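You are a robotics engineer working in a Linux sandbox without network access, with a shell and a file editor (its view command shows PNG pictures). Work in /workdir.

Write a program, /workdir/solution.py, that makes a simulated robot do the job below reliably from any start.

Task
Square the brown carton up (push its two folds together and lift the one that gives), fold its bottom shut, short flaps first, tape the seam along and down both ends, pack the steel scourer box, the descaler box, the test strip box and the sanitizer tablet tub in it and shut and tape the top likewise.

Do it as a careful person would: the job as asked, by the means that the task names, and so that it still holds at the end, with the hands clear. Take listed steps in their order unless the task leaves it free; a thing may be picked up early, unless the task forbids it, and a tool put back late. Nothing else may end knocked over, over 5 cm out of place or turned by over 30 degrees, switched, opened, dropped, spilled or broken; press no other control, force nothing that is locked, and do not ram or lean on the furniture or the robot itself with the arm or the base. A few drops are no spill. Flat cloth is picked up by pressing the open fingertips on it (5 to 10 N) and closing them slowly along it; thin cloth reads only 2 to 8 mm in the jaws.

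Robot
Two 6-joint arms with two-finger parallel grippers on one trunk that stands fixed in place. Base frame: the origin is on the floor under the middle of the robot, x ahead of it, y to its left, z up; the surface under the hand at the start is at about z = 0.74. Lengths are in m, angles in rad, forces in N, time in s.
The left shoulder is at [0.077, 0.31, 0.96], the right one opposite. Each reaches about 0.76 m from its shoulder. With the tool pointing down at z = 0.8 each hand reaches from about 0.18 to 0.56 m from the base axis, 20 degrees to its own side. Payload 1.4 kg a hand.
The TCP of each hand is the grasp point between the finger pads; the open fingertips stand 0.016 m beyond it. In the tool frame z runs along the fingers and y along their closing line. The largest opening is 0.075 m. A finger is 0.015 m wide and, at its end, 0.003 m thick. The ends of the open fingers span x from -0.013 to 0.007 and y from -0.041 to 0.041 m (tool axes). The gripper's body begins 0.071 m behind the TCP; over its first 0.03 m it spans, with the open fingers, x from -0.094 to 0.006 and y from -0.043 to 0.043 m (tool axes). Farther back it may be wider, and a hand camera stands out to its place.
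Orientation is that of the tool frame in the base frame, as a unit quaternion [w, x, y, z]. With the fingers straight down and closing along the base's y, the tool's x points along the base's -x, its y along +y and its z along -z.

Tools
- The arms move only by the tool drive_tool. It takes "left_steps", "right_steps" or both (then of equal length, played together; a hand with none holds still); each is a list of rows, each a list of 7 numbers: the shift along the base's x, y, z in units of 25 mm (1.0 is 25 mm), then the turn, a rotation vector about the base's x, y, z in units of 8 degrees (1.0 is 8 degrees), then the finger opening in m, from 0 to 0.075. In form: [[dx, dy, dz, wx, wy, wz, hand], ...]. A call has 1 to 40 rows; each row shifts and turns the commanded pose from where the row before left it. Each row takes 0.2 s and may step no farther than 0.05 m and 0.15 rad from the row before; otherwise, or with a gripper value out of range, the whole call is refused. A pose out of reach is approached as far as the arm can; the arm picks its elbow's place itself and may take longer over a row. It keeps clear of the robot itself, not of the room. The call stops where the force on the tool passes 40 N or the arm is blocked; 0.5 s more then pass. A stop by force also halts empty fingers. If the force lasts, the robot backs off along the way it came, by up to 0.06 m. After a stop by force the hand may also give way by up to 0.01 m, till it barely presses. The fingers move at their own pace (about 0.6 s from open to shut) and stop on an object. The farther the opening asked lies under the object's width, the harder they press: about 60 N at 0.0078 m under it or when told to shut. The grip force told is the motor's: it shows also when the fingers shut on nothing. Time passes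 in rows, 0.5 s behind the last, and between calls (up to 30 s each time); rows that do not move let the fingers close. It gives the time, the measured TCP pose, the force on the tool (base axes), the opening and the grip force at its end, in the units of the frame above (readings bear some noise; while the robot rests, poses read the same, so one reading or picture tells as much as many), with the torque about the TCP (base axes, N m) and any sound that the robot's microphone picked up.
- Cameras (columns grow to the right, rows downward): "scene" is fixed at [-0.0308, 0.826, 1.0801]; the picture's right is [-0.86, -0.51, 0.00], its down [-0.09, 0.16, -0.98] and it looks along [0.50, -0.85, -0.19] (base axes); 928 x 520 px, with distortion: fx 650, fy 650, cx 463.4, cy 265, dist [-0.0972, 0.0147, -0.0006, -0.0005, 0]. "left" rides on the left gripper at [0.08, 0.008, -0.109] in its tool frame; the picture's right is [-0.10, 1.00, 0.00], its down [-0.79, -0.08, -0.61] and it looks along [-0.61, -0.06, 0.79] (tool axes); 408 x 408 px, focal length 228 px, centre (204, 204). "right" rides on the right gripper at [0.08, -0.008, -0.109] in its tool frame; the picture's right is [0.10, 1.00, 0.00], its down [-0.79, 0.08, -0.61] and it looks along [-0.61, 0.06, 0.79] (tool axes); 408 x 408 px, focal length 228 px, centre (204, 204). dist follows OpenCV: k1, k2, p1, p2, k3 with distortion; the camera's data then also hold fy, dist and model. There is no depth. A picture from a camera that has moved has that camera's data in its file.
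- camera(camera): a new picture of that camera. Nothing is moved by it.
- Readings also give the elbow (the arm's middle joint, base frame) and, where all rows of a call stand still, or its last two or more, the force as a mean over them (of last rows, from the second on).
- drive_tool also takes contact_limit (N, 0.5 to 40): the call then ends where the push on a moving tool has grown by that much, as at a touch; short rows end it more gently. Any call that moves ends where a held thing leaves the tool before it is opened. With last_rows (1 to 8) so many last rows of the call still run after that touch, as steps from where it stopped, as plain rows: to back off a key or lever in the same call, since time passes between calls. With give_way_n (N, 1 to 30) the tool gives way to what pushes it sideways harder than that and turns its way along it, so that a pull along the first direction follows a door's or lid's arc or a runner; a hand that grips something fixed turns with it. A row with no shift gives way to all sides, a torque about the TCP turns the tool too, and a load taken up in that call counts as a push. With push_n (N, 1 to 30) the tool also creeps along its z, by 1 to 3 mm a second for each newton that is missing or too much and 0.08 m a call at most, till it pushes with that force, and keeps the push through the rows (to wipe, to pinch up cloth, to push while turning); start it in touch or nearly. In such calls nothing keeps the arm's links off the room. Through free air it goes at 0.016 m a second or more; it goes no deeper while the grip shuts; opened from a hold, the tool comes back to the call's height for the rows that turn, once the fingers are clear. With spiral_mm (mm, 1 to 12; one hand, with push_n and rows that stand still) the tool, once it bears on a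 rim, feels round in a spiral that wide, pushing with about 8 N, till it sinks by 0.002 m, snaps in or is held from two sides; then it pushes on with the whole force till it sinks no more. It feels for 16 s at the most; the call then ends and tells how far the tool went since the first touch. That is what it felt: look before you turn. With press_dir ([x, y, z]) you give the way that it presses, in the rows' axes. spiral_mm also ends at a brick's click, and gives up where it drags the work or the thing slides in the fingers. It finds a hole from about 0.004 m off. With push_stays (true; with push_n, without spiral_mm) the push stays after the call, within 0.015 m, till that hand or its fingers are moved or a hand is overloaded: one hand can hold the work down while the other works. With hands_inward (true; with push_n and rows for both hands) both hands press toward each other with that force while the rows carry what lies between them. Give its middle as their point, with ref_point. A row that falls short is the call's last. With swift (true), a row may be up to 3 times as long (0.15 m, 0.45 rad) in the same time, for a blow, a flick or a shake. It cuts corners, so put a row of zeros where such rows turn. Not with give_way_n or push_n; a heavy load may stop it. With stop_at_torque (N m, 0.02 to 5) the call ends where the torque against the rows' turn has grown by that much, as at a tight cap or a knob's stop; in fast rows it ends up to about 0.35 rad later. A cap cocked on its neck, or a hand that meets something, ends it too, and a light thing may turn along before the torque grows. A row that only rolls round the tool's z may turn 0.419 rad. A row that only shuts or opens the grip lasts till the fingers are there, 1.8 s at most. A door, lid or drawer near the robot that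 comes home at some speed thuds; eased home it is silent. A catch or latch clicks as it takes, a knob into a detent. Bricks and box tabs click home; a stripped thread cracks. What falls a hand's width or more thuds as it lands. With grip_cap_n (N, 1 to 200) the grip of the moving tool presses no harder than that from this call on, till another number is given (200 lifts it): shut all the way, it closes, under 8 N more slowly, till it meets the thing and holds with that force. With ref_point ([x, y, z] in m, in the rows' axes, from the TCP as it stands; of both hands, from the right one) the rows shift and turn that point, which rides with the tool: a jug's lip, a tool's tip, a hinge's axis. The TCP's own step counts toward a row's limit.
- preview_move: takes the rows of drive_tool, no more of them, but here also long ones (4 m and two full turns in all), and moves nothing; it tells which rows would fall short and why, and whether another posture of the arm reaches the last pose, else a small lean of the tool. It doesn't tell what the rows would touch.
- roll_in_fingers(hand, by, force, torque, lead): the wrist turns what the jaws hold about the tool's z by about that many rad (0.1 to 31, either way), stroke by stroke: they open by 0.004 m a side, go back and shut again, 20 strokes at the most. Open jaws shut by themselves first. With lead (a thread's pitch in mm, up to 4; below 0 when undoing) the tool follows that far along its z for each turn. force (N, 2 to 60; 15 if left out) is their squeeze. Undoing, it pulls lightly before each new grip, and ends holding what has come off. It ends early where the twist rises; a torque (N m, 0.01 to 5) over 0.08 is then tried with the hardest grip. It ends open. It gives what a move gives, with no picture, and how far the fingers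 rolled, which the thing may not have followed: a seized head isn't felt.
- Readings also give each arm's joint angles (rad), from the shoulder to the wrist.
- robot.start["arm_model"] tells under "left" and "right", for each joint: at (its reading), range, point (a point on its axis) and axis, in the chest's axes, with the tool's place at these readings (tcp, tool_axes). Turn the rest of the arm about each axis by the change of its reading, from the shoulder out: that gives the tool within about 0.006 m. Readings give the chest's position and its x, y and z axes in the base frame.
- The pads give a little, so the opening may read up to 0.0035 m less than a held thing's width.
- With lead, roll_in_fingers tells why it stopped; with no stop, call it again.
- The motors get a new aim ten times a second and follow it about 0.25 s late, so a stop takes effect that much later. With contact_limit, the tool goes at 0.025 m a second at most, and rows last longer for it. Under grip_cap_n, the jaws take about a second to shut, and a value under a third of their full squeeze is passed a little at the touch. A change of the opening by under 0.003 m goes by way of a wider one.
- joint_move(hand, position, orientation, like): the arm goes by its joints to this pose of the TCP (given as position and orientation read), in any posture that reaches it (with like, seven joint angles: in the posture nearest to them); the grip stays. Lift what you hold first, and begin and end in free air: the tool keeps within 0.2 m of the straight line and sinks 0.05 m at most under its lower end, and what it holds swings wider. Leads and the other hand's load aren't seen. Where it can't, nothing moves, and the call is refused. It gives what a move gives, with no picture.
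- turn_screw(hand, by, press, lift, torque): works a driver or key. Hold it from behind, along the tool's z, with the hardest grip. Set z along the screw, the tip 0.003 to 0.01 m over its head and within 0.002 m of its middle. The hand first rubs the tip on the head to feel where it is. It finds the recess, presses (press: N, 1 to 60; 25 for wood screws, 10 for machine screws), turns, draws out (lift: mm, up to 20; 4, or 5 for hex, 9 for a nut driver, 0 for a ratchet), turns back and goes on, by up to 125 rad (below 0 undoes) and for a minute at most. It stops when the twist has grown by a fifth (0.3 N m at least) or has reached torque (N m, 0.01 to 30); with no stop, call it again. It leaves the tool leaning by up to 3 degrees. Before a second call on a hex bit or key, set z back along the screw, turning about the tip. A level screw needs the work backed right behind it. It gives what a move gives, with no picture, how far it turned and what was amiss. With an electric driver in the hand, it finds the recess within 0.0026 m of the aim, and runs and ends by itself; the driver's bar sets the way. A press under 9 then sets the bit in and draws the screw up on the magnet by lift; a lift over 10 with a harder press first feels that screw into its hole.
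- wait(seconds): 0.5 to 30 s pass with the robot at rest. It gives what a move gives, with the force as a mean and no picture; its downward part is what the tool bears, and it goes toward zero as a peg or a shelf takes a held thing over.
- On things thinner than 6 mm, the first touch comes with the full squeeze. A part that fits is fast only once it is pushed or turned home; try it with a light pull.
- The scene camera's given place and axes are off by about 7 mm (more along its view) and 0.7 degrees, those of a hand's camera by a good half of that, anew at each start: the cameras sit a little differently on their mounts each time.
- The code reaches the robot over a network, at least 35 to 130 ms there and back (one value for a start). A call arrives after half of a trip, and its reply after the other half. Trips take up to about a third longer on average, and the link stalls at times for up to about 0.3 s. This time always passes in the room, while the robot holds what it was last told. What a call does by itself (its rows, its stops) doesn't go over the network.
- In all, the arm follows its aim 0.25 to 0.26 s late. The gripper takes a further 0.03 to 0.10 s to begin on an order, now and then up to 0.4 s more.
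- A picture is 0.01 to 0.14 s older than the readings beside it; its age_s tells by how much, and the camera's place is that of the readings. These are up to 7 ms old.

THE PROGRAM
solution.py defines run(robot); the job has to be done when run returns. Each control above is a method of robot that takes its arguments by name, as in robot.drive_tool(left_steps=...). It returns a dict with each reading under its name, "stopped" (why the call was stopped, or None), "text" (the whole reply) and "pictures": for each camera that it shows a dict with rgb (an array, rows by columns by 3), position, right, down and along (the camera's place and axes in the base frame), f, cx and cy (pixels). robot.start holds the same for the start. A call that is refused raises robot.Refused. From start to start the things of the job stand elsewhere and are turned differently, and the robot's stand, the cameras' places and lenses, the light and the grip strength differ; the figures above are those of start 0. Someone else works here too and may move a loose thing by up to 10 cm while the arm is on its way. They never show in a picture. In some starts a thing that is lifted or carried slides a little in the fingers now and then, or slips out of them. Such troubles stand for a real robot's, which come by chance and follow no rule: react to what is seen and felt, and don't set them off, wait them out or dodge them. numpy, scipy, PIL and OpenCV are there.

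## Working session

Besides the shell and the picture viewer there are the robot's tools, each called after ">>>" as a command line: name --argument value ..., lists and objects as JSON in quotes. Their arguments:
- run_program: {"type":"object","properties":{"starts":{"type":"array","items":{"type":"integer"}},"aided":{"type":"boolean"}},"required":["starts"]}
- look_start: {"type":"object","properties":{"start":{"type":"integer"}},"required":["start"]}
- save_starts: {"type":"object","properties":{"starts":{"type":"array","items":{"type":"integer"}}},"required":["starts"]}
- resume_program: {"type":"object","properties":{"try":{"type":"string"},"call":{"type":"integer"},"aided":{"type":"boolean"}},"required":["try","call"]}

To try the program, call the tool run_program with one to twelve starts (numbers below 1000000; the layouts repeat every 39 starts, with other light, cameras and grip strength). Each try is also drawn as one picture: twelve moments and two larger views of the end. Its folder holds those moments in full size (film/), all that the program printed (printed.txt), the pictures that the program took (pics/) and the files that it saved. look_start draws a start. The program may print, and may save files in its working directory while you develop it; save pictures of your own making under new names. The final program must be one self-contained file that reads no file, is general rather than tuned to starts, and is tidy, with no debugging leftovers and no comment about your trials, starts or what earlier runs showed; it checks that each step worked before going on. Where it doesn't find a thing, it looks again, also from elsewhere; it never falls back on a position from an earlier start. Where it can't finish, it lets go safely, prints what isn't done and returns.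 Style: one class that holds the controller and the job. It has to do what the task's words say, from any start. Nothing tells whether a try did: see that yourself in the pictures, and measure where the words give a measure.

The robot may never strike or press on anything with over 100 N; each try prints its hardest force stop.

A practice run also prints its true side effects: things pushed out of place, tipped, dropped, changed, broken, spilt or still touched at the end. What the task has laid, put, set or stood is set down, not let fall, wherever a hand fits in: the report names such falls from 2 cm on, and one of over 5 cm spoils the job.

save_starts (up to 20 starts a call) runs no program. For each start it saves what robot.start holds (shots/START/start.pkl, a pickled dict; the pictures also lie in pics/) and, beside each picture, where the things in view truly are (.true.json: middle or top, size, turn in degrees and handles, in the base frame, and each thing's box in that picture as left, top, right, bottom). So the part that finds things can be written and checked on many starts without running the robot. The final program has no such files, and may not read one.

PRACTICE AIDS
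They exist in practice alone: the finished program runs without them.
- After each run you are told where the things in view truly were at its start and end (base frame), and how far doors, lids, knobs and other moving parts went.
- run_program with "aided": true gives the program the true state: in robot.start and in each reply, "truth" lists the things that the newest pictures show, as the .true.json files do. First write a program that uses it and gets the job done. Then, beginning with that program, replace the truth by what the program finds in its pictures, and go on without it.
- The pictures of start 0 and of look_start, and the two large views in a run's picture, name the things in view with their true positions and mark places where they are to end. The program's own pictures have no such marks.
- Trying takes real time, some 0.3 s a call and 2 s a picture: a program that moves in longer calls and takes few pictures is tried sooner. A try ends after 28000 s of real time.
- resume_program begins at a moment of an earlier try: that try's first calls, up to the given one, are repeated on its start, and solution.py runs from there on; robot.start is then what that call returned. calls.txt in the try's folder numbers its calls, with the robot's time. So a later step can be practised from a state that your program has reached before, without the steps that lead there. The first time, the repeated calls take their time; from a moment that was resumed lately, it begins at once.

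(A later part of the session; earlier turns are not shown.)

```bash
cd /workdir; cat src/b_ctl.py src/b_plan.py
```

```text
class CartonJob:
    """Controller of both arms, perception and the steps of the job."""

    def __init__(self, robot):
        self.robot = robot
        self.reply = robot.start
        self.errors = {h: np.zeros(15) for h in SIDE}
        self.first_joints = {h: self.read_joints(h) for h in SIDE}
        self.opening = {h: OPEN for h in SIDE}
        self.payload = {h: (0.0, np.zeros(3)) for h in SIDE}
        self.held = {h: np.zeros((0, 4)) for h in SIDE}
        self.obstacles = {'table': [block([0.5, 0, TABLE - 0.1], [3, 3, 0.2])], 'platform': PLATFORM}
        self.carton, self.items, self.unpacked, self.squared = {}, {}, list(ITEMS), False
        self.rips, self.notch_height = 0, 0.013
        self.edge = self.gun = self.gun_home = self.gun_stand = self.grasp = None
        self.command, self.aim, self.lag, self.wrench = {}, {}, {}, {}
        for hand in SIDE:
            self.take_command(hand)

    # ------------------------------------------------------------------ arm control

    def read_joints(self, hand):
        q, s = self.reply[hand + '_joint angles'], -SIDE[hand]
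        return np.array([s * q[0], q[1], q[3], q[4], -s * (q[5] - np.pi / 2), s * q[6]])

    def place(self, hand, joints, at=(0, 0, 0), errors=None):
        """Where the tool point `at` truly is at these motor angles, and the tool's orientation."""
        errors = self.errors[hand] if errors is None else errors
        p, R, _ = forward(hand, joints + errors[:6])
        return p + R @ at + errors[6:9], R

    def pose(self, hand, at=(0, 0, 0)):
        return self.place(hand, self.read_joints(hand), at)

    def aimed(self, hand, at=(0, 0, 0)):
        return self.place(hand, self.aim[hand], at)

    def take_command(self, hand):
        """Take the pose in which the hand stands as the robot's command."""
        w, x, y, z = self.reply[hand + '_orientation']
        self.command[hand] = np.array(self.reply[hand + '_position']), Rotation.from_quat([x, y, z, w]).as_matrix()
        self.aim[hand] = self.read_joints(hand)
        self.lag[hand], self.wrench[hand] = np.zeros(6), np.zeros(6)

    def stay(self, hand):
        """After a move that was cut short, tell the robot anew to hold the hand where it is."""
        self.take_command(hand)
        with contextlib.suppress(self.robot.Refused):
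            self.reply = self.robot.joint_move(hand=hand, position=self.reply[hand + '_position'], orientation=self.reply[hand + '_orientation'],
                                               like=self.reply[hand + '_joint angles'])

    def solve(self, hand, p, R, at=(0, 0, 0)):
        """Motor angles that put the tool point `at` at this pose, or just short of it, and their distance from the limits."""
        a = inverse(hand, np.asarray(p) - R @ at - self.errors[hand][6:9], R) - self.errors[hand][:6]
        a += np.clip(LOW[2] + 0.1 - a[2], 0, 0.5) * np.array([0, -0.5, 1, -0.5, 0, 0])
        return a, min((a - LOW).min(), (HIGH - a).min())

    def move(self, step=0.03, rows=1, **paths):
        """Drive one or both hands through waypoints, both in time with each other.

        A waypoint is a dict with any of p (place of the tool point `at`), R, w (opening) and F (force
        to exert there), or with q for motor angles; what is left out stays as it is.
        """
        paths = {h: path if isinstance(path, list) else [path] for h, path in paths.items()}
        now = {h: (self.aim[h], self.opening[h], self.wrench[h]) for h in paths}
        samples = {h: [] for h in paths}
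        for k in range(max(map(len, paths.values()))):
            legs = {h: self.leg(h, now[h], path[k] if k < len(path) else {}, step) for h, path in paths.items()}
            count = max(rows, *(n for n, _ in legs.values()))
            for h, (_, along) in legs.items():
                samples[h] += [along((i + 1) / count) for i in range(count)]
                now[h] = samples[h][-1]
        self.play(samples)

    def leg(self, hand, start, to, step):
        """The number of rows that one leg of a path needs, and its state as a function of progress."""
        a0, opening, wrench0 = start
        at = np.asarray(to.get('at', (0, 0, 0)), float)
        p0, R0 = self.place(hand, a0, at)
        p1, R1 = np.asarray(to.get('p', p0), float), to.get('R', R0)
        spin = turn_vector(R1 @ R0.T)
        wrench1 = wrench0
        if 'F' in to:
            wrench1 = np.r_[to['F'], np.cross(R1 @ at, to['F'])]
        if 'q' in to:
            need = np.abs((to['q'] - a0) * [1.3, 1.3, 1.3, 1, 1, 0.8]).max() / min(0.1, 3 * step)
        else:
            need = max(np.linalg.norm(p1 - p0) / step, np.linalg.norm(spin) / min(0.1, 5 * step))

        def along(f):
            if 'q' in to:
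                a = a0 + f * (to['q'] - a0)
            else:
                a, margin = self.solve(hand, p0 + f * (p1 - p0), turn(f * spin) @ R0, at)
                if margin < -0.03:
                    raise Failed(f'the {hand} arm cannot reach {np.round(p1, 3)}')
            return a, float(to.get('w', opening)), wrench0 + f * (wrench1 - wrench0)

        return int(np.ceil(need + np.linalg.norm(wrench1[:3] - wrench0[:3]) / 2.5 - 1e-6)), along

    def play(self, samples):
        """Send the samples as rows. The command leads by what friction, payload and pressing take."""
        rows = {h: [] for h in samples}
        for step in zip(*samples.values()):
            targets = {}
            for hand, (a, opening, wrench) in zip(samples, step):
                change = a - self.aim[hand]
                wanted = np.sign(change) * friction(a) - self.lag[hand]
                self.lag[hand] += np.clip(wanted, -3 * np.abs(change), 3 * np.abs(change))
                self.aim[hand], self.opening[hand], self.wrench[hand] = a, opening, wrench
                weight, centre = self.payload[hand]
                torque = jacobian(hand, a, np.zeros(3)).T @ wrench + jacobian(hand, a, centre)[2] * weight
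                lead = self.lag[hand] + torque / STIFFNESS
                lead /= max(1, np.linalg.norm(forward(hand, a + lead)[0] - forward(hand, a)[0]) / 0.085)
                p, R, _ = forward(hand, np.clip(a + lead, LOW + 0.01, HIGH - 0.01))
                targets[hand] = p - self.command[hand][0], turn_vector(R @ self.command[hand][1].T)
                self.command[hand] = p, R
            parts = int(max(max(np.linalg.norm(d) / 0.049, np.linalg.norm(t) / 0.148) for d, t in targets.values())) + 1
            for hand, (d, t) in targets.items():
                rows[hand] += [[*(d / parts / 0.025).tolist(), *(t / parts / rad(8)).tolist(), self.opening[hand]]] * parts
        for k in range(0, max(map(len, rows.values())), 40):
            self.reply = self.robot.drive_tool(**{h + '_steps': r[k:k + 40] for h, r in rows.items()})
            self.rips += len(re.findall(r'\brip\b', self.reply['text']))
            if self.reply['stopped'] or 'out of reach' in self.reply['text']:
                why = self.reply['stopped'] or 'out of reach'
                for hand in SIDE:
                    self.stay(hand)
                raise Failed(f'a move was stopped ({why})')

    def settle(self, *hands, within=0.001, tries=5):
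        """Take out what friction leaves of the position error of hands that touch nothing."""
        for _ in range(tries):
            off = [h for h in hands if np.linalg.norm(self.pose(h, TIP)[0] - self.aimed(h, TIP)[0]) > within]
            if not off:
                break
            for hand in off:
                error = self.aim[hand] - self.read_joints(hand)
                way = np.sign(error)
                lag = way * np.maximum(way * (self.lag[hand] + error), 0.75 * friction(self.aim[hand]))
                self.lag[hand] = np.where(np.abs(error) * LEVER > within / 2, np.clip(lag, -0.08, 0.08), self.lag[hand])
            self.move(**{hand: {} for hand in off})

    def follow(self, paths, first=0, last=None, step=0.015):
        self.move(step, **{hand: path[first:last] for hand, path in paths.items()})

    def push(self, paths, first=0, last=None, within=0.005, most=4):
        """Follow waypoints against a resistance along their `way`, harder or softer where a hand trails or leads; tells whether they got through."""
        extra = dict.fromkeys(paths, 0.0)
        for ways in list(zip(*paths.values()))[first:last]:
            for _ in range(3):
                self.move(0.012, **{h: dict(to, F=to['F'] + extra[h] * to['way']) for h, to in zip(paths, ways)})
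                behind = {h: (to['p'] - self.pose(h, to['at'])[0]) @ to['way'] for h, to in zip(paths, ways)}
                for hand, to in zip(paths, ways):
                    give = to['way'] @ jacobian(hand, self.aim[hand], to['at'])[:3]
                    extra[hand] = np.clip(extra[hand] + 0.7 * behind[hand] / (give / STIFFNESS @ give), -most / 2, most)
                if max(behind.values()) < within:
                    break
            if max(behind.values()) > 3 * within:
                return False
        return True

    def grips(self, hand):
        return self.reply[hand + '_width'] > self.opening[hand] + 0.0012

    def unload(self, hand):
        self.payload[hand], self.held[hand] = (0.0, np.zeros(3)), np.zeros((0, 4))

    def withdraw(self):
        """Ease off, and raise the hands from whatever they touch."""
        for hand in SIDE:
            if not self.grips(hand):
                self.unload(hand)
        with contextlib.suppress(Failed):
            self.move(**{hand: dict(F=np.zeros(3)) for hand in SIDE})
        for hand in SIDE:
            self.stay(hand)
            p, R = self.aimed(hand)
            if p[2] < TABLE + 0.24:
                a, margin = self.solve(hand, p + 0.09 * UP - 0.015 * R[:, 2], R)
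                with contextlib.suppress(Failed):
                    self.move(0.015, **{hand: dict(q=a if margin > 0 else self.aim[hand] - [0, 0.22, 0, 0, 0, 0])})

    # ------------------------------------------------------------------ planning

    def slabs(self, *but):
        return np.array([s for name, slabs in self.obstacles.items() if name not in but for s in slabs])

    def balls(self, hand, joints, openings):
        centres, radii, keep = arm_balls(hand, joints + self.errors[hand][:6], openings, self.held[hand])
        return centres + self.errors[hand][6:9], radii, keep

    def postures(self, hand, path):
        """The motor angles at each of these waypoints."""
        if 'q' in path[0]:
            return np.array([to['q'] for to in path])
        p = np.array([to['p'] - to['R'] @ to['at'] if 'at' in to else to['p'] for to in path])
        return inverse(hand, p - self.errors[hand][6:9], np.array([to['R'] for to in path])) - self.errors[hand][:6]

    def shortfalls(self, paths, fixed):
        """By how much these paths lack joint range and clearance: 0 is ample, from 1 on they cannot be run.

        The robot stops short of its platform and its own arms by its readings, so those gaps count without their errors.
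        A waypoint's `avoid` holds blocks that stand there at that moment only, `spare` a gap for the fingertips too.
        """
        lacks, balls = {}, {h: self.balls(h, self.aim[h][None], [self.opening[h]]) for h in SIDE if h not in paths}
        for hand, path in paths.items():
            a = self.postures(hand, path)
            centres, radii, keep = balls[hand] = self.balls(hand, a, [to.get('w', self.opening[hand]) for to in path])
            room, wanted = gaps(centres, fixed), np.maximum(keep, [[to.get('spare', -1)] for to in path])
            if 'avoid' in path[0]:
                blocks = [to.get('avoid', path[0]['avoid']) for to in path]
                room = np.minimum(room, gaps(centres, np.array([np.resize(b, (max(map(len, blocks)), 8, 3)) for b in blocks])))
            p, _, (shoulder, elbow, *_) = forward(hand, a)
            as_read = centres - (self.place(hand, a)[0] - p)[:, None]
            own = np.stack([shoulder + f * (elbow - shoulder) for f in np.linspace(0, 1, 7)] + [shoulder - 0.05 * UP, shoulder - 0.1 * UP], 1)
            lacks[hand, 'joints'] = np.c_[np.maximum(LOW + 0.16 - a, a + 0.16 - HIGH) / 0.15, (0.8 - a[:, 2]) / 0.4]
            lacks[hand, 'things'] = (wanted + radii - room) / np.maximum(wanted, 0.008)
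            lacks[hand, 'platform'] = (0.027 + radii - gaps(as_read, PLATFORM)) / 0.015
            posts = np.r_[MAST, arm_base(hand) * [1, -1, 1] + np.outer([-0.08, -0.04, 0, 0.04], UP)]
            lacks[hand, 'posts'] = (0.085 + radii - distances(as_read, posts).min(2)) / 0.022
            lacks[hand, 'own arm'] = (0.09 - (distances(as_read, own).min(2) - radii)[:, :len(TOOL_BALLS)].min(1)) / 0.028
            lacks[hand, 'jumps'] = np.abs(np.diff(a, axis=0)) - (9 if 'apart' in path[0] else 1.2)
        (left, left_radii, _), (right, right_radii, _) = balls['left'], balls['right']
        lacks['other arm'] = 1 - ((distances(left, right) - right_radii).min(2) - left_radii) / 0.025
        self.lacks = lacks
        return np.maximum(np.concatenate([lack.ravel() for lack in lacks.values()]), 0)

    def choose(self, plan, usual, spread, but=(), tries=6):
        """The parameters near the usual ones for which `plan` gives paths with ample room, and their worst shortfall."""
        fixed, usual, spread = self.slabs(*but), np.asarray(usual, float), np.asarray(spread, float)
        random, best = np.random.default_rng(0), None
        for k in range(tries):
            fit = least_squares(lambda x: np.r_[self.shortfalls(plan(*(usual + spread * x)), fixed), 0.3 * x],
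                                random.uniform(-1.8, 1.8, len(usual)) * (k > 0), bounds=(-2, 2), max_nfev=25, ftol=0.003)
            best = fit if best is None or fit.cost < best.cost else best
            worst = best.fun[:-len(usual)].max()
            if worst < 0.5:
                break
        return usual + spread * best.x, worst

    def planned(self, plan, usual, spread, but=()):
        x, worst = self.choose(plan, usual, spread, but)
        if worst > 1:
            raise Failed('there is no room for the arms')
        return plan(*x)

    def free_spot(self, size, usual, spread):
        """A pose near the usual one at which a footprint of this size is on the table, clear of other things and of the gun's own place."""
        things = self.slabs('table', 'carton')
        home = gun_slabs(*self.gun_home)
        rim = np.array([(a, b, 0) for a in np.linspace(-1, 1, 9) for b in np.linspace(-1, 1, 9) if 1 in (abs(a), abs(b))]) * [*size, 0] / 2

        def misfit(x):
            spot = usual + spread * x
            points = rim @ rz(spot[2]).T + [spot[0], spot[1], TABLE + 0.02]
            lacks = np.r_[(0.025 - gaps(points, things)) / 0.005, (self.edge + 0.11 - spot[0]) / 0.01, -gaps(points, home) / 0.015 * self.squared]
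            return np.r_[np.maximum(lacks, 0), x]

        return usual + spread * least_squares(misfit, np.zeros(3)).x

    def approach(self, paths):
        self.travel(**{hand: path[0] for hand, path in paths.items()})

    def travel(self, **goals):
        """Bring the hands through free air to these waypoints, round whatever stands between."""
        ends = {h: self.postures(h, [to])[0] for h, to in goals.items()}
        widths = {h: to.get('w', self.opening[h]) for h, to in goals.items()}

        def plan(*x):
            paths = {}
            for (hand, end), bends in zip(ends.items(), np.reshape(x, (-1, 2, 6))):
                f = np.linspace(0, 1, 13)[1:, None]
                way = self.aim[hand] + f * (end - self.aim[hand]) + np.sin(np.pi * f * [1, 2]) @ bends
                paths[hand] = [dict(q=q, w=np.interp(t, [0.3, 0.7], [self.opening[hand], widths[hand]]), spare=min(0.025, 0.15 * min(t, 1 - t)))
                               for q, t in zip(way, f[:, 0])]
            return paths

        self.move(step=0.04, **self.planned(plan, np.zeros(12 * len(goals)), np.full(12 * len(goals), 0.4)))
```

```bash
cd /workdir; cat src/d_fold.py
```

```text
    # ------------------------------------------------------------------ the carton

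    def model(self, **changes):
        return carton_model(**{**self.carton, **changes})

    def note_carton(self, **changes):
        """Keep the carton's state, and a block round it for the arms to keep clear of."""
        self.carton.update(changes)
        axes = rz(self.carton['yaw'])
        corners = self.model().reshape(-1, 3) @ axes
        self.obstacles['carton'] = [block(axes @ (corners.max(0) + corners.min(0)) / 2, np.ptp(corners, axis=0), axes)]

    def carton_axes(self):
        """The middle of the walls, the direction along the long walls to the right, and the one away from the robot."""
        return self.model()[::3].mean((0, 1)), heading(self.carton['yaw']), heading(self.carton['yaw'] + np.pi / 2)

    def carton_pose(self):
        return np.array([self.carton[key] for key in ('x', 'y', 'yaw')])

    def outward(self, hand, point):
        return unit((point - arm_base(hand)) * [1, 1, 0])

    def work_spot(self):
        return self.free_spot((0.26, 0.28), WORK_SPOT, np.array([0.04, 0.05, 0.15]))

    def plan_squaring(self, shift, but):
        """A left fingertip stands against the left fold; the outer right one, in the notch of the right fold, takes that round.

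        Before that the two move the carton ahead by `shift`. The left one is lifted for it: pushed along the table, it would jam.
        """
        middle, u, v = self.carton_axes()
        start = max(self.carton['corner'], rad(2))
        #        angle, whether shifted, most push along the rising wall, height on the left
        stages = ((0, 0, 6, 0), (0, 0, 5, 0.004), (0, 1, 5, 0.004), (0, 1, 6, 0), *((angle, 1, 20, 0) for angle in (0, 7, 12, 22, 35, 50, 60)),
                  (68, 1, 7, 0.02), *((angle, 1, 7, 0.032) for angle in (78, 92, 103, 113, 123, 131)), *((angle, 1, 2, 0) for angle in (120, 107, 95)))
        model = functools.cache(self.model)

        def plan(along, away, *lean):
            paths = dict(left=[], right=[])
            for angle, shifted, most, height in stages:
                t = max(rad(angle), start)
                fold = np.array([middle[0] + shifted * shift, middle[1], TABLE]) - (LENGTH + WIDTH * np.cos(start)) / 2 * u
                wall, way = np.cos(t) * u + np.sin(t) * UP, np.cos(t) * UP - np.sin(t) * u
                push = min(most, np.interp(t, rad([7, 12, 22, 35, 50]), [19, 17, 13, 9, 7]))
                force = (0.6 + 1.5 * min(t, 1)) * min(1, push / 7) * way - push * wall
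                x, y, _ = fold + (LENGTH * u + WIDTH * wall) / 2
                there = model(x=x, y=y, corner=t)
                leans = (*blend(lean[:6], np.interp(angle, [60, 80], [0, 1])), *blend(lean[6:], min(t / rad(90), 1)), 20)
                R = [np.c_[v, -u, UP] @ rz(rad(swing)) @ rx(rad(over)) @ ry(-rad(tilt)) @ DOWN for swing, tilt, over in np.reshape(leans, (2, 3))]
                left = dict(p=fold + along * v + height * UP - 0.003 * u, R=R[0], w=0, at=TIP, avoid=there,
                            F=-0.9 * (force @ u) * u - 4 * (height == 0) * UP)
                if angle > 60:
                    left['p'] += height / np.tan(t) * u
                right = dict(p=fold + along * v + (LENGTH - 0.004) * u + (WIDTH - 0.004) * wall + 0.004 * UP, R=R[1], w=OPEN, at=OUTER_TIP, F=force)
                if not paths['left']:
                    for hand, to, out in (('left', left, -0.006 * u), ('right', right, 0.024 * wall)):
                        paths[hand] = [dict(to, p=to['p'] + out + lift * UP, F=np.zeros(3)) for lift in (0.05, 0.003)]
                if angle > 92:
                    left.update(p=fold + away * v - 0.17 * u + 0.09 * UP, F=np.zeros(3))
                paths['left'].append(left)
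                paths['right'].append(right)
            return paths

        return self.planned(plan, [0, -0.03, 0, -5 if shift else 18, -31, 0, 18, -40] + [0, 5] * 2, [0.012, 0.03, 5, 16, 3, 15, 16, 8] + [8, 12] * 2, but)

    def seat_fingertips(self, paths, k, wall, height):
        """Push the folds lightly together as at waypoint k, and shift the paths to where they are felt; tells whether they are."""
        notch = np.r_[paths['right'][k]['p'][:2], height]
        self.move(0.005, right=dict(p=notch + 0.012 * wall, at=OUTER_TIP))
        self.settle('right', within=0.0007)
        self.move(0.004, right=dict(p=notch - 0.008 * wall, at=OUTER_TIP))
        self.move(left=dict(F=paths['left'][k]['F'] * [0.7, 0.7, 1], at=TIP), right=dict(F=-6 * wall, at=OUTER_TIP))
        found = {hand: self.pose(hand, path[k]['at'])[0] - path[k]['p'] for hand, path in paths.items()}
        self.note('found', found['left'], found['right'], 'h', A(self.notch_height, self.pose('right', OUTER_TIP)[0][2] - height))
        if (found['right'] - found['left']) @ wall < -0.013:
            return False
        for hand, path in paths.items():
            for to in path:
                to['p'] = to['p'] + found[hand]
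        return True

    def square_up(self):
        """Push the folds together, lift the one that gives and bend it well past square, since the card springs back."""
        middle, u, _ = self.carton_axes()
        start = max(self.carton['corner'], rad(2))
        wall, ajar = np.cos(start) * u + np.sin(start) * UP, start > rad(5)
        shift = max(0, PLATFORM[..., 0].max() + 0.02 - self.model()[..., 0].min())
        try:
            paths = self.plan_squaring(shift, ['carton'])
        except Failed:
            paths = self.plan_squaring(shift, ['carton', *ITEMS])
        self.approach(paths)
        self.follow(paths, 1, 2, step=0.008)
        self.move(left=dict(F=-4 * UP, at=TIP))
        self.move(0.005, right=dict(p=np.r_[paths['right'][1]['p'][:2], TABLE - 0.006], at=OUTER_TIP))
        base = self.pose('right', OUTER_TIP)[0][2] + ajar * WIDTH * (np.sin(start) - np.sin(rad(1)))
        k = 2 if shift > 0.003 else 5
        for _ in range(5):
            if self.seat_fingertips(paths, k, wall, base + self.notch_height):
                self.follow(paths, k + 1, 8, step=0.005)
                self.follow(paths, 8, 11, step=0.008)
                span = np.subtract(*[(read('right', OUTER_TIP)[0] - read('left', TIP)[0]) @ u for read in (self.pose, self.aimed)])
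                self.note('span', A(span))
                if abs(span) < 0.012:
                    break
                self.follow({hand: path[9:4:-1] for hand, path in paths.items()}, step=0.01)
                k, self.notch_height = 5, self.notch_height + (0.003 if ajar else 0.0015 * np.sign(span))
            else:
                self.notch_height -= 0.002
            self.move(0.008, left=dict(F=-4 * UP, at=TIP), right=dict(p=paths['right'][k]['p'] + 0.015 * wall, F=np.zeros(3), at=OUTER_TIP))
        else:
            raise Failed('the fold does not give')
        for first, end in ((11, 14), (14, 16), (16, 20)):
            self.follow(paths, first, end, step=0.01)
        self.reply = self.robot.wait(seconds=8)
        self.follow(paths, 20)
        self.move(0.008, right=dict(p=paths['right'][-1]['p'] + 0.015 * u + 0.035 * UP, F=np.zeros(3), at=OUTER_TIP))
        x, y, _ = middle + [shift, 0, 0] - WIDTH * np.cos(start) / 2 * u
        self.note_carton(x=x, y=y, corner=rad(90))

    def stand_up(self):
        """The left hand takes the lying carton by the upper one of its near flaps, and tips it over its far edge."""
        roll, first, last = self.carton['roll'], self.carton_pose(), self.work_spot()
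        #        share of the way, tilt, lift, gap
        stages = ((0, 0, 0, 0.055), (0, 0, 0, 0), (0.05, 12, 0, 0), (0.2, 25, 0, 0), (0.4, 40, 0.003, 0), (0.6, 55, 0.005, 0), (0.8, 70, 0.005, 0),
                  (1, 83, 0.005, 0), (1, 90, 0.003, 0), (1, 90, 0, 0), (1, 90, 0, 0.06))
        models = [self.model(x=x, y=y, yaw=yaw, roll=roll - rad(tilt)) + lift * UP
                  for share, tilt, lift, _ in stages for x, y, yaw in [first + share * (last - first)]]

        def plan(along, swing, bend):
            path = []
            for (share, tilt, _, gap), there in zip(stages, models):
                axes = rz(first[2] + share * (last - first)[2]) @ rx(-rad(tilt))
                hinge = there[::3].mean((0, 1)) + axes @ [along, -HEIGHT / 2, FLANK - BOARD / 2]
                flap = axes @ rx(-rad(bend) * (1 - tilt / 90))
                R = frame(flap @ heading(rad(90 - swing)), flap @ heading(rad(180 - swing)))
                path.append(dict(p=hinge - (FLAP - 0.016) * flap[:, 1] - gap * R[:, 2], R=R, w=0.065, avoid=there))
            return dict(left=path)

        self.park('right')
        paths = self.planned(plan, [-0.03, 42, 8], [0.02, 8, 6], but=['carton'])
        for to in paths['left'][2:-1]:
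            to['w'] = 0
        self.approach(paths)
        self.follow(paths, 1, 2)
        try:
            self.move(rows=4, left=dict(w=0))
            if not self.grips('left'):
                raise Failed('the flap is not in the fingers')
            self.follow(paths, 2, 9, step=0.02)
            self.follow(paths, 9, 10, step=0.006)
        finally:
            self.move(rows=3, left=dict(w=0.05))
        self.follow(paths, 10)
        self.note_carton(x=last[0], y=last[1], yaw=last[2], roll=roll - np.pi / 2)

    def lay_down(self):
        """Squeeze the end walls, lift the carton and turn its near side up: two left fingertips turn it, a right one is its bearing."""
        roll, first, last = self.carton['roll'], self.carton_pose(), self.work_spot()
        last += 0.06 * heading(last[2] + np.pi / 2)
        low, high = self.carton_axes()[0][2], TABLE + 0.185
        down = self.model(roll=roll - np.pi / 2)[::3].mean((0, 1))[2]
        #        height, share of the way, turn, gap, squeeze
        stages = ((low + 0.06, 0, 0, 0.04, 0), (low, 0, 0, 0.02, 0), (low, 0, 0, 0, 0), (low, 0, 0, 0, 8), (low + 0.03, 0, 0, 0, 8),
                  (high - 0.015, 0.1, 15, 0, 8), (high, 0.5, 45, 0, 8), (high - 0.005, 1, 75, 0, 8), (down + 0.02, 1, 90, 0, 8),
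                  (down, 1, 90, 0, 8), (down, 1, 90, 0, 0), (down, 1, 90, 0.025, 0), (down + 0.04, 1, 75, 0.05, 0))
        model = functools.cache(self.model)

        def plan(cone, start, *bearing):
            left, right = [], []
            for height, share, turned, gap, squeeze in stages:
                x, y, yaw = first + share * (last - first)
                u, v = heading(yaw), heading(yaw + np.pi / 2)
                p = np.array([x, y, height])
                lean = np.sin(rad(start - turned)) * v - np.cos(rad(start - turned)) * UP
                there = model(x=x, y=y, yaw=yaw, roll=roll - rad(turned))
                there = there + (height - there[::3].mean((0, 1))[2]) * UP * (squeeze > 0)
                left.append(dict(p=p - (END + gap) * u, R=frame(np.cos(rad(cone)) * u + np.sin(rad(cone)) * lean, lean), w=0.06, at=TIP,
                                 F=squeeze * u, avoid=there))
                right.append(dict(p=p + (END + gap) * u, R=pointing(-u, *blend(bearing, turned / 90)), w=0, at=TIP, F=-squeeze * u, avoid=there))
            return dict(left=left, right=right)

        paths = self.planned(plan, [35, 50] + [35, -45, 0] * 2, [8, 25] + [15, 15, 30] * 2, but=['carton'])
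        self.approach(paths)
        self.follow(paths, 1, 2)
        self.follow(paths, 2, 4, step=0.008)
        self.follow(paths, 4, 9, step=0.02)
        self.follow(paths, 9, 12, step=0.008)
        self.follow(paths, 12)
        self.note_carton(x=last[0], y=last[1], yaw=last[2], roll=roll - np.pi / 2)

    def upper_end(self):
        return 'top' if np.cos(self.carton['roll']) > 0 else 'bottom'

    def fold_short_flaps(self, furthest):
        """One hand each bends the short flaps in, well past level, so that they stay about level."""
        middle, u, v = self.carton_axes()
        end = self.upper_end()
        #        angle, gap, push
        stages = ((0, 0.03, 0), (0, 0, 0), (20, 0, 2.5), (45, 0, 5), (75, 0, 4.5), (105, 0, 4.5), (furthest - 20, 0, 4), (furthest, 0, 4),
                  (120, 0, 2), (90, 0, 0), (75, 0.03, 0), (70, 0.1, 0))
        models = [self.model(**{end: pairs(0, angle + 3)}) for angle, _, _ in stages]

        def plan(*lean):
            paths = {}
            for hand, ends in zip(SIDE, np.reshape(lean, (2, 6))):
                inward, paths[hand] = SIDE[hand] * u, []
                for (angle, gap, push), there in zip(stages, models):
                    flap, face = np.cos(rad(angle)) * UP + np.sin(rad(angle)) * inward, np.sin(rad(angle)) * UP - np.cos(rad(angle)) * inward
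                    p = middle + (HEIGHT / 2 - 0.004) * UP - (END - BOARD / 2) * inward + 0.052 * flap + (BOARD / 2 + gap) * face
                    paths[hand].append(dict(p=p, R=pointing(inward, *blend(ends, angle / furthest)), w=0, at=TIP, F=-push * face, avoid=there))
            return paths

        paths = self.planned(plan, [35, 0, 0, 75, 0, 0] * 2, [25, 40, 60, 20, 40, 60] * 2, but=['carton'])
        self.approach(paths)
        self.follow(paths, 1, 8)
        self.reply = self.robot.wait(seconds=8)
        self.follow(paths, 8)
        self.note_carton(**{end: pairs(0, 90)})

    def fold_long_flaps(self):
        """The left hand bends the far flap in, the right hand the near one, just opposite each other."""
        middle, u, v = self.carton_axes()
        end = self.upper_end()
        #        angle, gap, push
        stages = ((0, 0.025, 0), (0, 0, 0), (10, 0, 5), *((angle, 0, 5.5) for angle in (20, 30, 40, 50, 62, 75, 89)), (70, 0, 2), (53, 0, 0), (50, 0.035, 0))
        models = [self.model(**{end: pairs(angle + 3, 90)}) for angle, _, _ in stages]

        def plan(along, *lean):
            paths = {}
            for hand, ends in zip(SIDE, np.reshape(lean, (2, 6))):
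                inward, paths[hand] = -SIDE[hand] * v, []
                for (angle, gap, push), there in zip(stages, models):
                    flap, face = np.cos(rad(angle)) * UP + np.sin(rad(angle)) * inward, np.sin(rad(angle)) * UP - np.cos(rad(angle)) * inward
                    p = middle + HEIGHT / 2 * UP + along * u - (FLANK - BOARD / 2) * inward + 0.06 * flap + (BOARD / 2 + gap) * face
                    paths[hand].append(dict(p=p, R=pointing(SIDE[hand] * u, *blend(ends, angle / 90)), w=0, at=TIP, way=-face, avoid=there,
                                            F=-push * (face + 0.2 * min(1, (90 - angle) / 25) * flap)))
            return paths

        paths = self.planned(plan, [-0.02, 45, -50, 0, 50, -20, 0, 45, -60, 0, 50, -30, 0], [0.02] + [25, 40, 60, 20, 40, 60] * 2, but=['carton'])
        self.approach(paths)
        self.follow(paths, 1, 2)
        self.settle(*SIDE, within=0.003, tries=2)
        if not self.push(paths, 2, 10):
            self.follow(paths, 1, 2)
            self.follow(paths, 0, 1)
            raise Failed('the long flaps catch on the short ones')
        self.reply = self.robot.wait(seconds=5)
        self.follow(paths, 10)
        self.note_carton(**{end: pairs(50, 90)})

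    def turn_round(self):
        """Turn the shut carton by half a turn on the table: two fingertips push it round at opposite corners."""
        left_to_turn = np.pi
        while left_to_turn > rad(6):
            middle, _, _ = self.carton_axes()
            yaw, height = self.carton['yaw'], self.obstacles['carton'][0][:, 2].max() - 0.022
            #           place of the fingertip on the carton, direction of its push
            contacts = [(rz(k * np.pi) @ place, rz(k * np.pi) @ way) for k in (0, 1)
                        for place, way in (([0.085, -FLANK, 0], [0, 1, 0]), ([END, 0.052, 0], [-1, 0, 0]))]
            facing = [(yaw + np.arctan2(-way[1], -way[0])) % (2 * np.pi) for _, way in contacts]
            place, way = contacts[np.argmin(facing)]
            stroke = min(left_to_turn, rad(127) - min(facing))
            shares = (0, 0, 0, 0.17, 0.33, 0.5, 0.67, 0.83, 1, 1, 1)
            offsets = ((0.02, 0.05), (0.02, 0), *[(0, 0)] * 7, (0.015, 0), (0.02, 0.05))
            models = [self.model(yaw=yaw + share * stroke) for share in shares]

            def plan(*lean):
                paths = {}
                for hand, ends in zip(SIDE, np.reshape(lean, (2, 6))):
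                    paths[hand] = []
                    for share, (gap, lift), there in zip(shares, offsets, models):
                        axes = SIDE[hand] * rz(yaw + share * stroke)
                        p = np.r_[middle[:2], height + lift] + axes @ (place - gap * way)
                        paths[hand].append(dict(p=p, R=pointing(self.outward(hand, p), *blend(ends, share)), w=0, at=TIP,
                                                F=0.7 * (gap == 0) * axes @ way, avoid=there))
                return paths

            paths = self.planned(plan, [60, 0, 0] * 4, [20, 40, 50] * 4, but=['carton'])
            self.approach(paths)
            self.follow(paths, 1)
            self.note_carton(yaw=yaw + stroke)
            self.find_carton()
            left_to_turn -= self.carton['yaw'] - yaw
        self.note_carton(yaw=self.carton['yaw'] - np.pi)
```

```bash
cd /workdir; cat src/e_tape.py src/f_pack.py
```

```text
    # ------------------------------------------------------------------ the tape gun

    def park(self, *hands):
        self.travel(**{hand: dict(q=rad([25 * SIDE[hand], 0, 78, 72, 0, 0])) for hand in hands})

    def note_gun(self, pose):
        self.gun = pose
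        self.obstacles['gun'] = gun_slabs(*pose)

    def over_gun(self, grasp, pose, back):
        (point, R), (x, y, yaw) = grasp, pose
        return dict(p=[x, y, TABLE + GUN_HEIGHT] + rz(yaw) @ (point - back * R[:, 2]), R=rz(yaw) @ R)

    def take_gun(self, grasp):
        if 'gun' not in self.obstacles:
            self.find_gun(np.r_[self.pose('right')[0][:2], self.gun[2]])
        for _ in range(3):
            believed = self.gun
            self.travel(right=dict(self.over_gun(grasp, believed, 0.07), w=OPEN))
            self.find_gun(believed, [self.look('right')])
            if np.linalg.norm(self.aimed('right')[0] - self.over_gun(grasp, self.gun, 0.07)['p']) < 0.02 and abs(self.gun[2] - believed[2]) < 0.15:
                break
        else:
            raise Failed('the tape gun is not where it was')
        if self.gun_home is None:
            self.gun_home = self.gun
        self.move(0.015, right=[dict(self.over_gun(grasp, self.gun, back), w=0.06) for back in (0.05, 0)])
        self.settle('right', within=0.0015, tries=3)
        self.move(rows=3, right=dict(w=0))
        if abs(self.reply['right_width'] - HANDLE_WIDTH) > 0.004:
            self.move(rows=3, right=dict(w=0.06))
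            raise Failed("the tape gun's handle is not in the fingers")
        point, R = self.grasp = grasp
        self.payload['right'] = GUN_WEIGHT, R.T @ (GUN_MIDDLE - point)
        self.held['right'] = np.c_[(GUN_BALLS[:, :3] - point) @ R, GUN_BALLS[:, 3]]
        del self.obstacles['gun']
        self.move(0.01, right=dict(p=self.aimed('right')[0] + 0.05 * UP))

    def put_gun(self, pose):
        if not len(self.held['right']):
            self.take_gun(TO_CARRY)
        down = self.over_gun(self.grasp, pose, 0)
        self.travel(right=dict(down, p=down['p'] + 0.05 * UP))
        self.move(0.008, right=dict(down, p=down['p'] - 0.002 * UP))
        self.unload('right')
        self.move(rows=3, right={})
        self.move(rows=3, right=dict(w=0.06))
        self.note_gun(pose)
        self.move(0.02, right=self.over_gun(self.grasp, pose, 0.08))

    def stand_gun(self):
        """Lay the gun aside, turned so that the hand can take it for taping."""
        middle, u, _ = self.carton_axes()
        place = np.array([max(0.38, self.edge + 0.1), min(-0.575, middle[1] + 0.205 * u[1] - 0.145), 0])
        x, y, _ = self.outward('right', place)
        self.gun_stand = place + [0, 0, np.arctan2(y, x) + rad(82)]
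        self.put_gun(self.gun_stand)

    def ready_gun(self):
        """Have the gun in the hand as for taping, also after it has slipped out."""
        if not len(self.held['right']):
            if 'gun' not in self.obstacles:
                self.put_gun(self.gun_stand)
            self.take_gun(TO_TAPE)

    def seam(self):
        """The middle of the shut flaps' upper face, and the direction along the seam to the left."""
        middle, u, _ = self.carton_axes()
        return middle + (HEIGHT + BOARD) / 2 * UP, -u

    def rolling(self, along, height, push=(0, 0), steep=82):
        """The waypoint that has the gun's roller there, measured from the seam's middle, pushing along the seam and down."""
        top, way = self.seam()
        point, R = self.grasp
        c, s = np.cos(rad(steep)), np.sin(rad(steep))
        gun = np.c_[-c * way - s * UP, c * UP - s * way, np.cross(UP, way)]
        return dict(p=top + along * way + height * UP, R=gun @ R, at=R.T @ (ROLLER - point), F=push[0] * way - push[1] * UP)

    def hold_flaps(self):
        """Two left fingertips press the long flaps shut near their left end."""
        top, way = self.seam()
        end = self.upper_end()
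        #        height, push, flap angle, opening
        stages = ((0.075, 0, 53, 0.066), (0.043, 0, 56, 0.066), (0.026, 6, 69, 0.05), (0.012, 8, 81, 0.042), (-0.001, 9, 91, 0.04))
        models = [self.model(**{end: pairs(angle, 90)}) for _, _, angle, _ in stages]

        def plan(dip, swing):
            return dict(left=[dict(p=top + 0.09 * way + height * UP, R=pointing(-way, dip, swing), w=opening, at=TIP, F=-push * UP, way=-UP, avoid=there)
                              for (height, push, _, opening), there in zip(stages, models)])

        paths = self.planned(plan, [45, 0], [4, 5], but=['carton'])
        self.approach(paths)
        self.follow(paths, 1, 2)
        if not self.push(paths, 2, within=0.004):
            raise Failed('the long flaps do not go down')
        self.note_carton(**{end: pairs(90, 90)})

    def back_carton(self):
        """One left fingertip on the top and one on the left wall keep the carton from sliding and from rearing."""
        top, way = self.seam()
        there = self.model()
        wall_tip = TIP + [0, OPEN / 2, 0]

        def plan(swing, tilt):
            R = turn(rad(tilt) * way) @ pointing(-way, 73, swing, -90)
            corner = top + END * way - OPEN * abs(R[2, 1]) * UP
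            return dict(left=[dict(p=corner + gap * way + lift * UP, R=R, w=OPEN, at=wall_tip, avoid=there)
                              for gap, lift in ((0.015, 0.055), (0.015, 0.004), (0, 0))])

        paths = self.planned(plan, [0, 0], [5, 15], but=['carton'])
        self.approach(paths)
        self.follow(paths, 1, step=0.008)
        self.move(left=dict(F=-5 * UP, at=TIP - [0, OPEN / 2, 0]))

    def lift_left(self):
        self.move(left=dict(F=np.zeros(3)))
        self.move(0.02, left=dict(p=self.aimed('left')[0] + 0.02 * self.seam()[1] + 0.05 * UP))

    def tape_seam(self):
        """Roll tape from the right end of the seam to beyond its middle, and tear it off. The left hand holds flaps that are not shut yet."""
        r, end = ROLLER_RADIUS, self.upper_end()
        self.ready_gun()
        loose = self.carton[end][::2].min() < rad(75)
        if loose:
            self.hold_flaps()
        self.travel(right=self.rolling(-0.115, 0.05))
        rips = self.rips
        self.move(0.008, right=[self.rolling(-0.115, r), self.rolling(-0.115, r, (0, 7.5))])
        for along in (-0.08, -0.035, 0.015):
            self.move(0.006, right=self.rolling(along, r, (0.5, 7.5)))
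        self.move(0.01, right=[self.rolling(0.015, r), self.rolling(0.01, 0.04)])
        self.move(0.02, right=self.rolling(-0.08, 0.07))
        if loose:
            self.lift_left()
        self.find_carton({end: pairs(50, 90)})
        if self.rips == rips or self.carton[end][::2].min() < rad(75):
            raise Failed('the tape does not hold the flaps')

    def tape_end(self):
        """Roll tape up the right wall, round its edge and on to the seam, and tear it off."""
        r, way = ROLLER_RADIUS, self.seam()[1]
        self.ready_gun()
        self.back_carton()
        self.travel(right=self.rolling(-END - r - 0.03, -0.065))
        self.move(0.008, right=self.rolling(-END - r, -0.065))
        #        along the seam, height, push along the seam and down
        stages = ((-END - r, -0.065, 7, 0), (-END - r, -0.035, 7, 0), (-END - r, -0.001, 7, 0), (-END - r + 0.004, 0.011, 3, 0),
                  (-END + 0.004, r, 0.5, 1), (-END + 0.008, r, 0.5, 7.5), (-END + 0.05, r, 0.5, 7.5), (-END + 0.05, r, 0, 0))
        rips = self.rips
        for along, height, *push in stages:
            self.move(0.006, right=self.rolling(along, height, push), left=dict(F=-0.9 * push[0] * way - 5 * UP, at=TIP))
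        self.move(0.015, right=[self.rolling(-END + 0.04, 0.05), self.rolling(-END - 0.04, 0.07)])
        self.lift_left()
        if self.rips == rips:
            raise Failed('no tape has run off on the end wall')

    # ------------------------------------------------------------------ packing

    def note_item(self, name, p, yaw, size):
        self.items[name] = p, yaw, size
        self.obstacles[name] = [block(p + size[2] / 2 * UP, size, rz(yaw))]

    def gripping(self, name, p, yaw, tilt, shift, lean, lift, play):
        """The waypoint with the fingers about an item that stands there. The hand tilts toward its camera, along the item."""
        length, width, height = self.items[name][2]
        lift += max(height - 0.01, 0.02) + width / 2 * abs(rad(lean))
        return dict(p=p + shift * (length - width + 0.01) * heading(yaw) + lift * UP, w=min(OPEN, width + play),
                    R=rz(yaw) @ rx(rad(lean)) @ ry(-rad(tilt)) @ DOWN, spare=0.002, apart=True)

    def plan_carry(self, name, hand, setting_down, usual, spread, but):
        """The best way for this hand to take the item and go on as `setting_down` says, and its worst shortfall."""
        p, yaw, size = self.items[name]
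        out = self.outward(hand, p)
        ways, leeway = ([np.arctan2(out[1], out[0])], 50) if size[0] == size[1] else ([yaw, yaw + np.pi], 6)
        best = None, np.inf
        for way in (way for way in ways if heading(way) @ out > -0.6):
            def plan(tilt, shift, swing, lean, *rest):
                take = [dict(self.gripping(name, p, way + rad(swing), tilt, shift, lean, lift, 0.024), avoid=self.obstacles['carton']) for lift in (0.06, 0)]
                return {hand: take + setting_down(tilt, shift, *rest)}

            x, worst = self.choose(plan, [22, 0, 0, 0, *usual], [spread[0], 0.25, leeway, 4, *spread[1:]], but=[name, *but], tries=2)
            if worst < best[1]:
                best = plan(*x)[hand], worst
        return best

    def berth(self, name):
        middle, u, v = self.carton_axes()
        return np.r_[middle[:2], TABLE + 2 * BOARD] + BERTHS[name] @ np.array([u, v])

    def plan_stowing(self, name):
        """The right hand's way with the item from the table to its berth. Boxes at the ends are lowered clear of the wall and slid up to it."""
        middle, u, v = self.carton_axes()
        along = BERTHS[name][0]
        berth, yaw, inward = self.berth(name), self.carton['yaw'] + np.pi * (along < 0), -np.sign(along) * (abs(along) > 0.05) * u
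        rim = HEIGHT + FLAP + BOARD
        walls = np.array([block(np.r_[middle[:2], TABLE + rim / 2] + (half + 0.03) * way, (0.06, 0.3, rim), np.c_[way, np.cross(UP, way), UP])
                          for half, out in ((LENGTH / 2, u), (WIDTH / 2, v)) for way in (out, -out)])

        def setting_down(tilt, shift, lean_above, lean, steeper):
            stages = ((lean_above, rim + 0.015, 0.016), ((lean + lean_above) / 2, rim - 0.06, 0.016), (lean, 0.05, 0.012), (lean, 0.006, 0.012), (lean, 0, 0))
            return [dict(self.gripping(name, berth + gap * inward, yaw, tilt - steeper, shift, angle, lift, 0.008), avoid=walls) for angle, lift, gap in stages]

        return self.plan_carry(name, 'right', setting_down, [0, 0, 0], [12, 9, 9, 4], ['carton'])

    def plan_relay(self, name):
        """The left hand's way with the item to a free place from where the right hand can stow it."""
        p, yaw, size = self.items[name]
        spots = np.array([(x, y, TABLE + 0.03) for x in np.arange(max(self.edge, 0.25) + 0.04, 0.46, 0.02) for y in np.arange(-0.08, 0.13, 0.02)])
        room = gaps(spots, self.slabs(name, 'table')) - 0.05
        far = np.max([np.linalg.norm((spots - arm_base(hand))[:, :2], axis=1) for hand in SIDE], 0)
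        order = [k for k in np.argsort(np.maximum(far, 0.43) - 3 * np.minimum(room, 0.035)) if room[k] > 0.01]
        best, least = None, 0.9
        for k, way in itertools.product(order[:6:2], rad([-35, -70, 10])):
            spot = np.r_[spots[k, :2], TABLE]

            def setting_down(tilt, shift, lean, swing):
                return [self.gripping(name, spot, way + rad(swing), tilt, shift, lean, lift, 0.022) for lift in (0.06, 0.04, 0.02, 0)]

            path, worst = self.plan_carry(name, 'left', setting_down, [0, 0], [20, 3, 6], [])
            self.note_item(name, spot, way, size)
            worst = max(worst, self.plan_stowing(name)[1] if worst < least else 1)
            self.note_item(name, p, yaw, size)
            if worst < least:
                best, least = (path, spot, way), worst
            if least < 0.5:
                break
        return best

    def carry_item(self, name, hand, path):
        """Take the item and set it down along this path; tells whether it was still there to be taken."""
        over, at, *onward = path
        p, yaw, size = self.items[name]
        self.travel(**{hand: dict(over, w=OPEN)})
        if not self.make_out_item([self.look(hand)], name):
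            raise Failed(f'the {name} is not where it was')
        now, turned, size_now = self.items[name]
        turned = ((turned - yaw + np.pi / 2) % np.pi - np.pi / 2) * (size[0] > size[1])
        if size_now != size or np.linalg.norm(now - p) > 0.02 or abs(turned) > rad(10):
            return False
        over, at = (dict(to, p=now + rz(turned) @ (to['p'] - p), R=rz(turned) @ to['R']) for to in (over, at))
        self.move(0.012, **{hand: [dict(over, p=over['p'] - 0.015 * UP), at]})
        self.settle(hand, within=0.002, tries=2)
        self.move(rows=4, **{hand: dict(w=size[1] - 0.006)})
        if not -0.005 < self.reply[hand + '_width'] - size[1] < 0.006:
            self.move(rows=3, **{hand: at})
            raise Failed(f'the {name} is not in the fingers')
        corners = self.obstacles.pop(name)[0]
        overhang = max(0, PLATFORM[..., 0].max() + 0.02 - corners[:, 0].min())
        corners = (corners - at['p']) @ at['R']
        self.held[hand] = np.c_[corners + 0.3 * (corners.mean(0) - corners), np.full(8, 0.012)]
        try:
            self.move(0.015, **{hand: [dict(p=at['p'] + [overhang, 0, lift]) for lift in (0.003, 0.06)]})
            self.set_down(hand, onward)
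        except Failed:
            if self.grips(hand):
                if np.linalg.norm((self.aimed(hand)[0] - onward[0]['p'])[:2]) < 0.05:
                    self.move(0.015, **{hand: dict(onward[0], w=self.opening[hand])})
                self.set_down(hand, [dict(at, p=at['p'] + [overhang, 0, lift]) for lift in (0.06, 0.04, 0.02, 0)])
            raise
        return True

    def set_down(self, hand, path):
        """Lower what the hand holds along this path, let it go and come back."""
        holding = [dict(to, w=self.opening[hand]) for to in path]
        self.travel(**{hand: holding[0]})
        self.move(0.02, **{hand: holding[1:-2]})
        self.settle(hand, within=0.002, tries=2)
        self.move(0.008, **{hand: holding[-2:]})
        self.note('down', self.pose(hand)[0] - path[-1]['p'], self.reply[hand + '_width'])
        if not self.grips(hand) or self.pose(hand)[0][2] > path[-1]['p'][2] + 0.018:
            raise Failed('the item does not come down in its place')
        self.move(rows=3, **{hand: dict(w=path[-1]['w'])})
        self.unload(hand)
        self.move(0.02, **{hand: [dict(p=path[-1]['p'] + 0.03 * UP), *path[-3::-1]]})

    def draw_nearer(self, name):
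        """Hook a left fingertip behind the nearer end of an item that is out of grasp, and draw it round."""
        p, yaw, (length, width, height) = self.items[name]
        out = self.outward('left', p)
        along, across = (way * np.copysign(1, way @ out) for way in (heading(yaw), heading(yaw + np.pi / 2)))
        edge = p - 0.7 * (length - width) * along + width / 2 * across + (height - 0.014) * UP

        def plan(*lean):
            return dict(left=[dict(p=edge + pull * out + lift * UP, R=pointing(out, *lean), w=0, at=TIP)
                              for pull, lift in ((0.03, 0.045), (0.03, 0), (-0.05, 0), (-0.035, 0.06))])

        paths = self.planned(plan, [50, 0, 0], [8, 15, 45], but=[name])
        self.travel(left=paths['left'][0])
        self.follow(paths, 1, step=0.008)

    def pack_next(self):
        """Stow the next item if the right hand can take it, or else bring it into its reach."""
        name = self.unpacked[0]
        path, worst = self.plan_stowing(name)
        if worst < 0.9:
            if self.carry_item(name, 'right', path):
                self.move(rows=2, right=dict(w=OPEN))
                self.look('right')
                self.unpacked.remove(name)
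            return
        relay = self.plan_relay(name)
        self.park('right')
        if not relay:
            self.draw_nearer(name)
            self.find_items()
        elif self.carry_item(name, 'left', relay[0]):
            self.note_item(name, *relay[1:], self.items[name][2])
        self.park('left')
```

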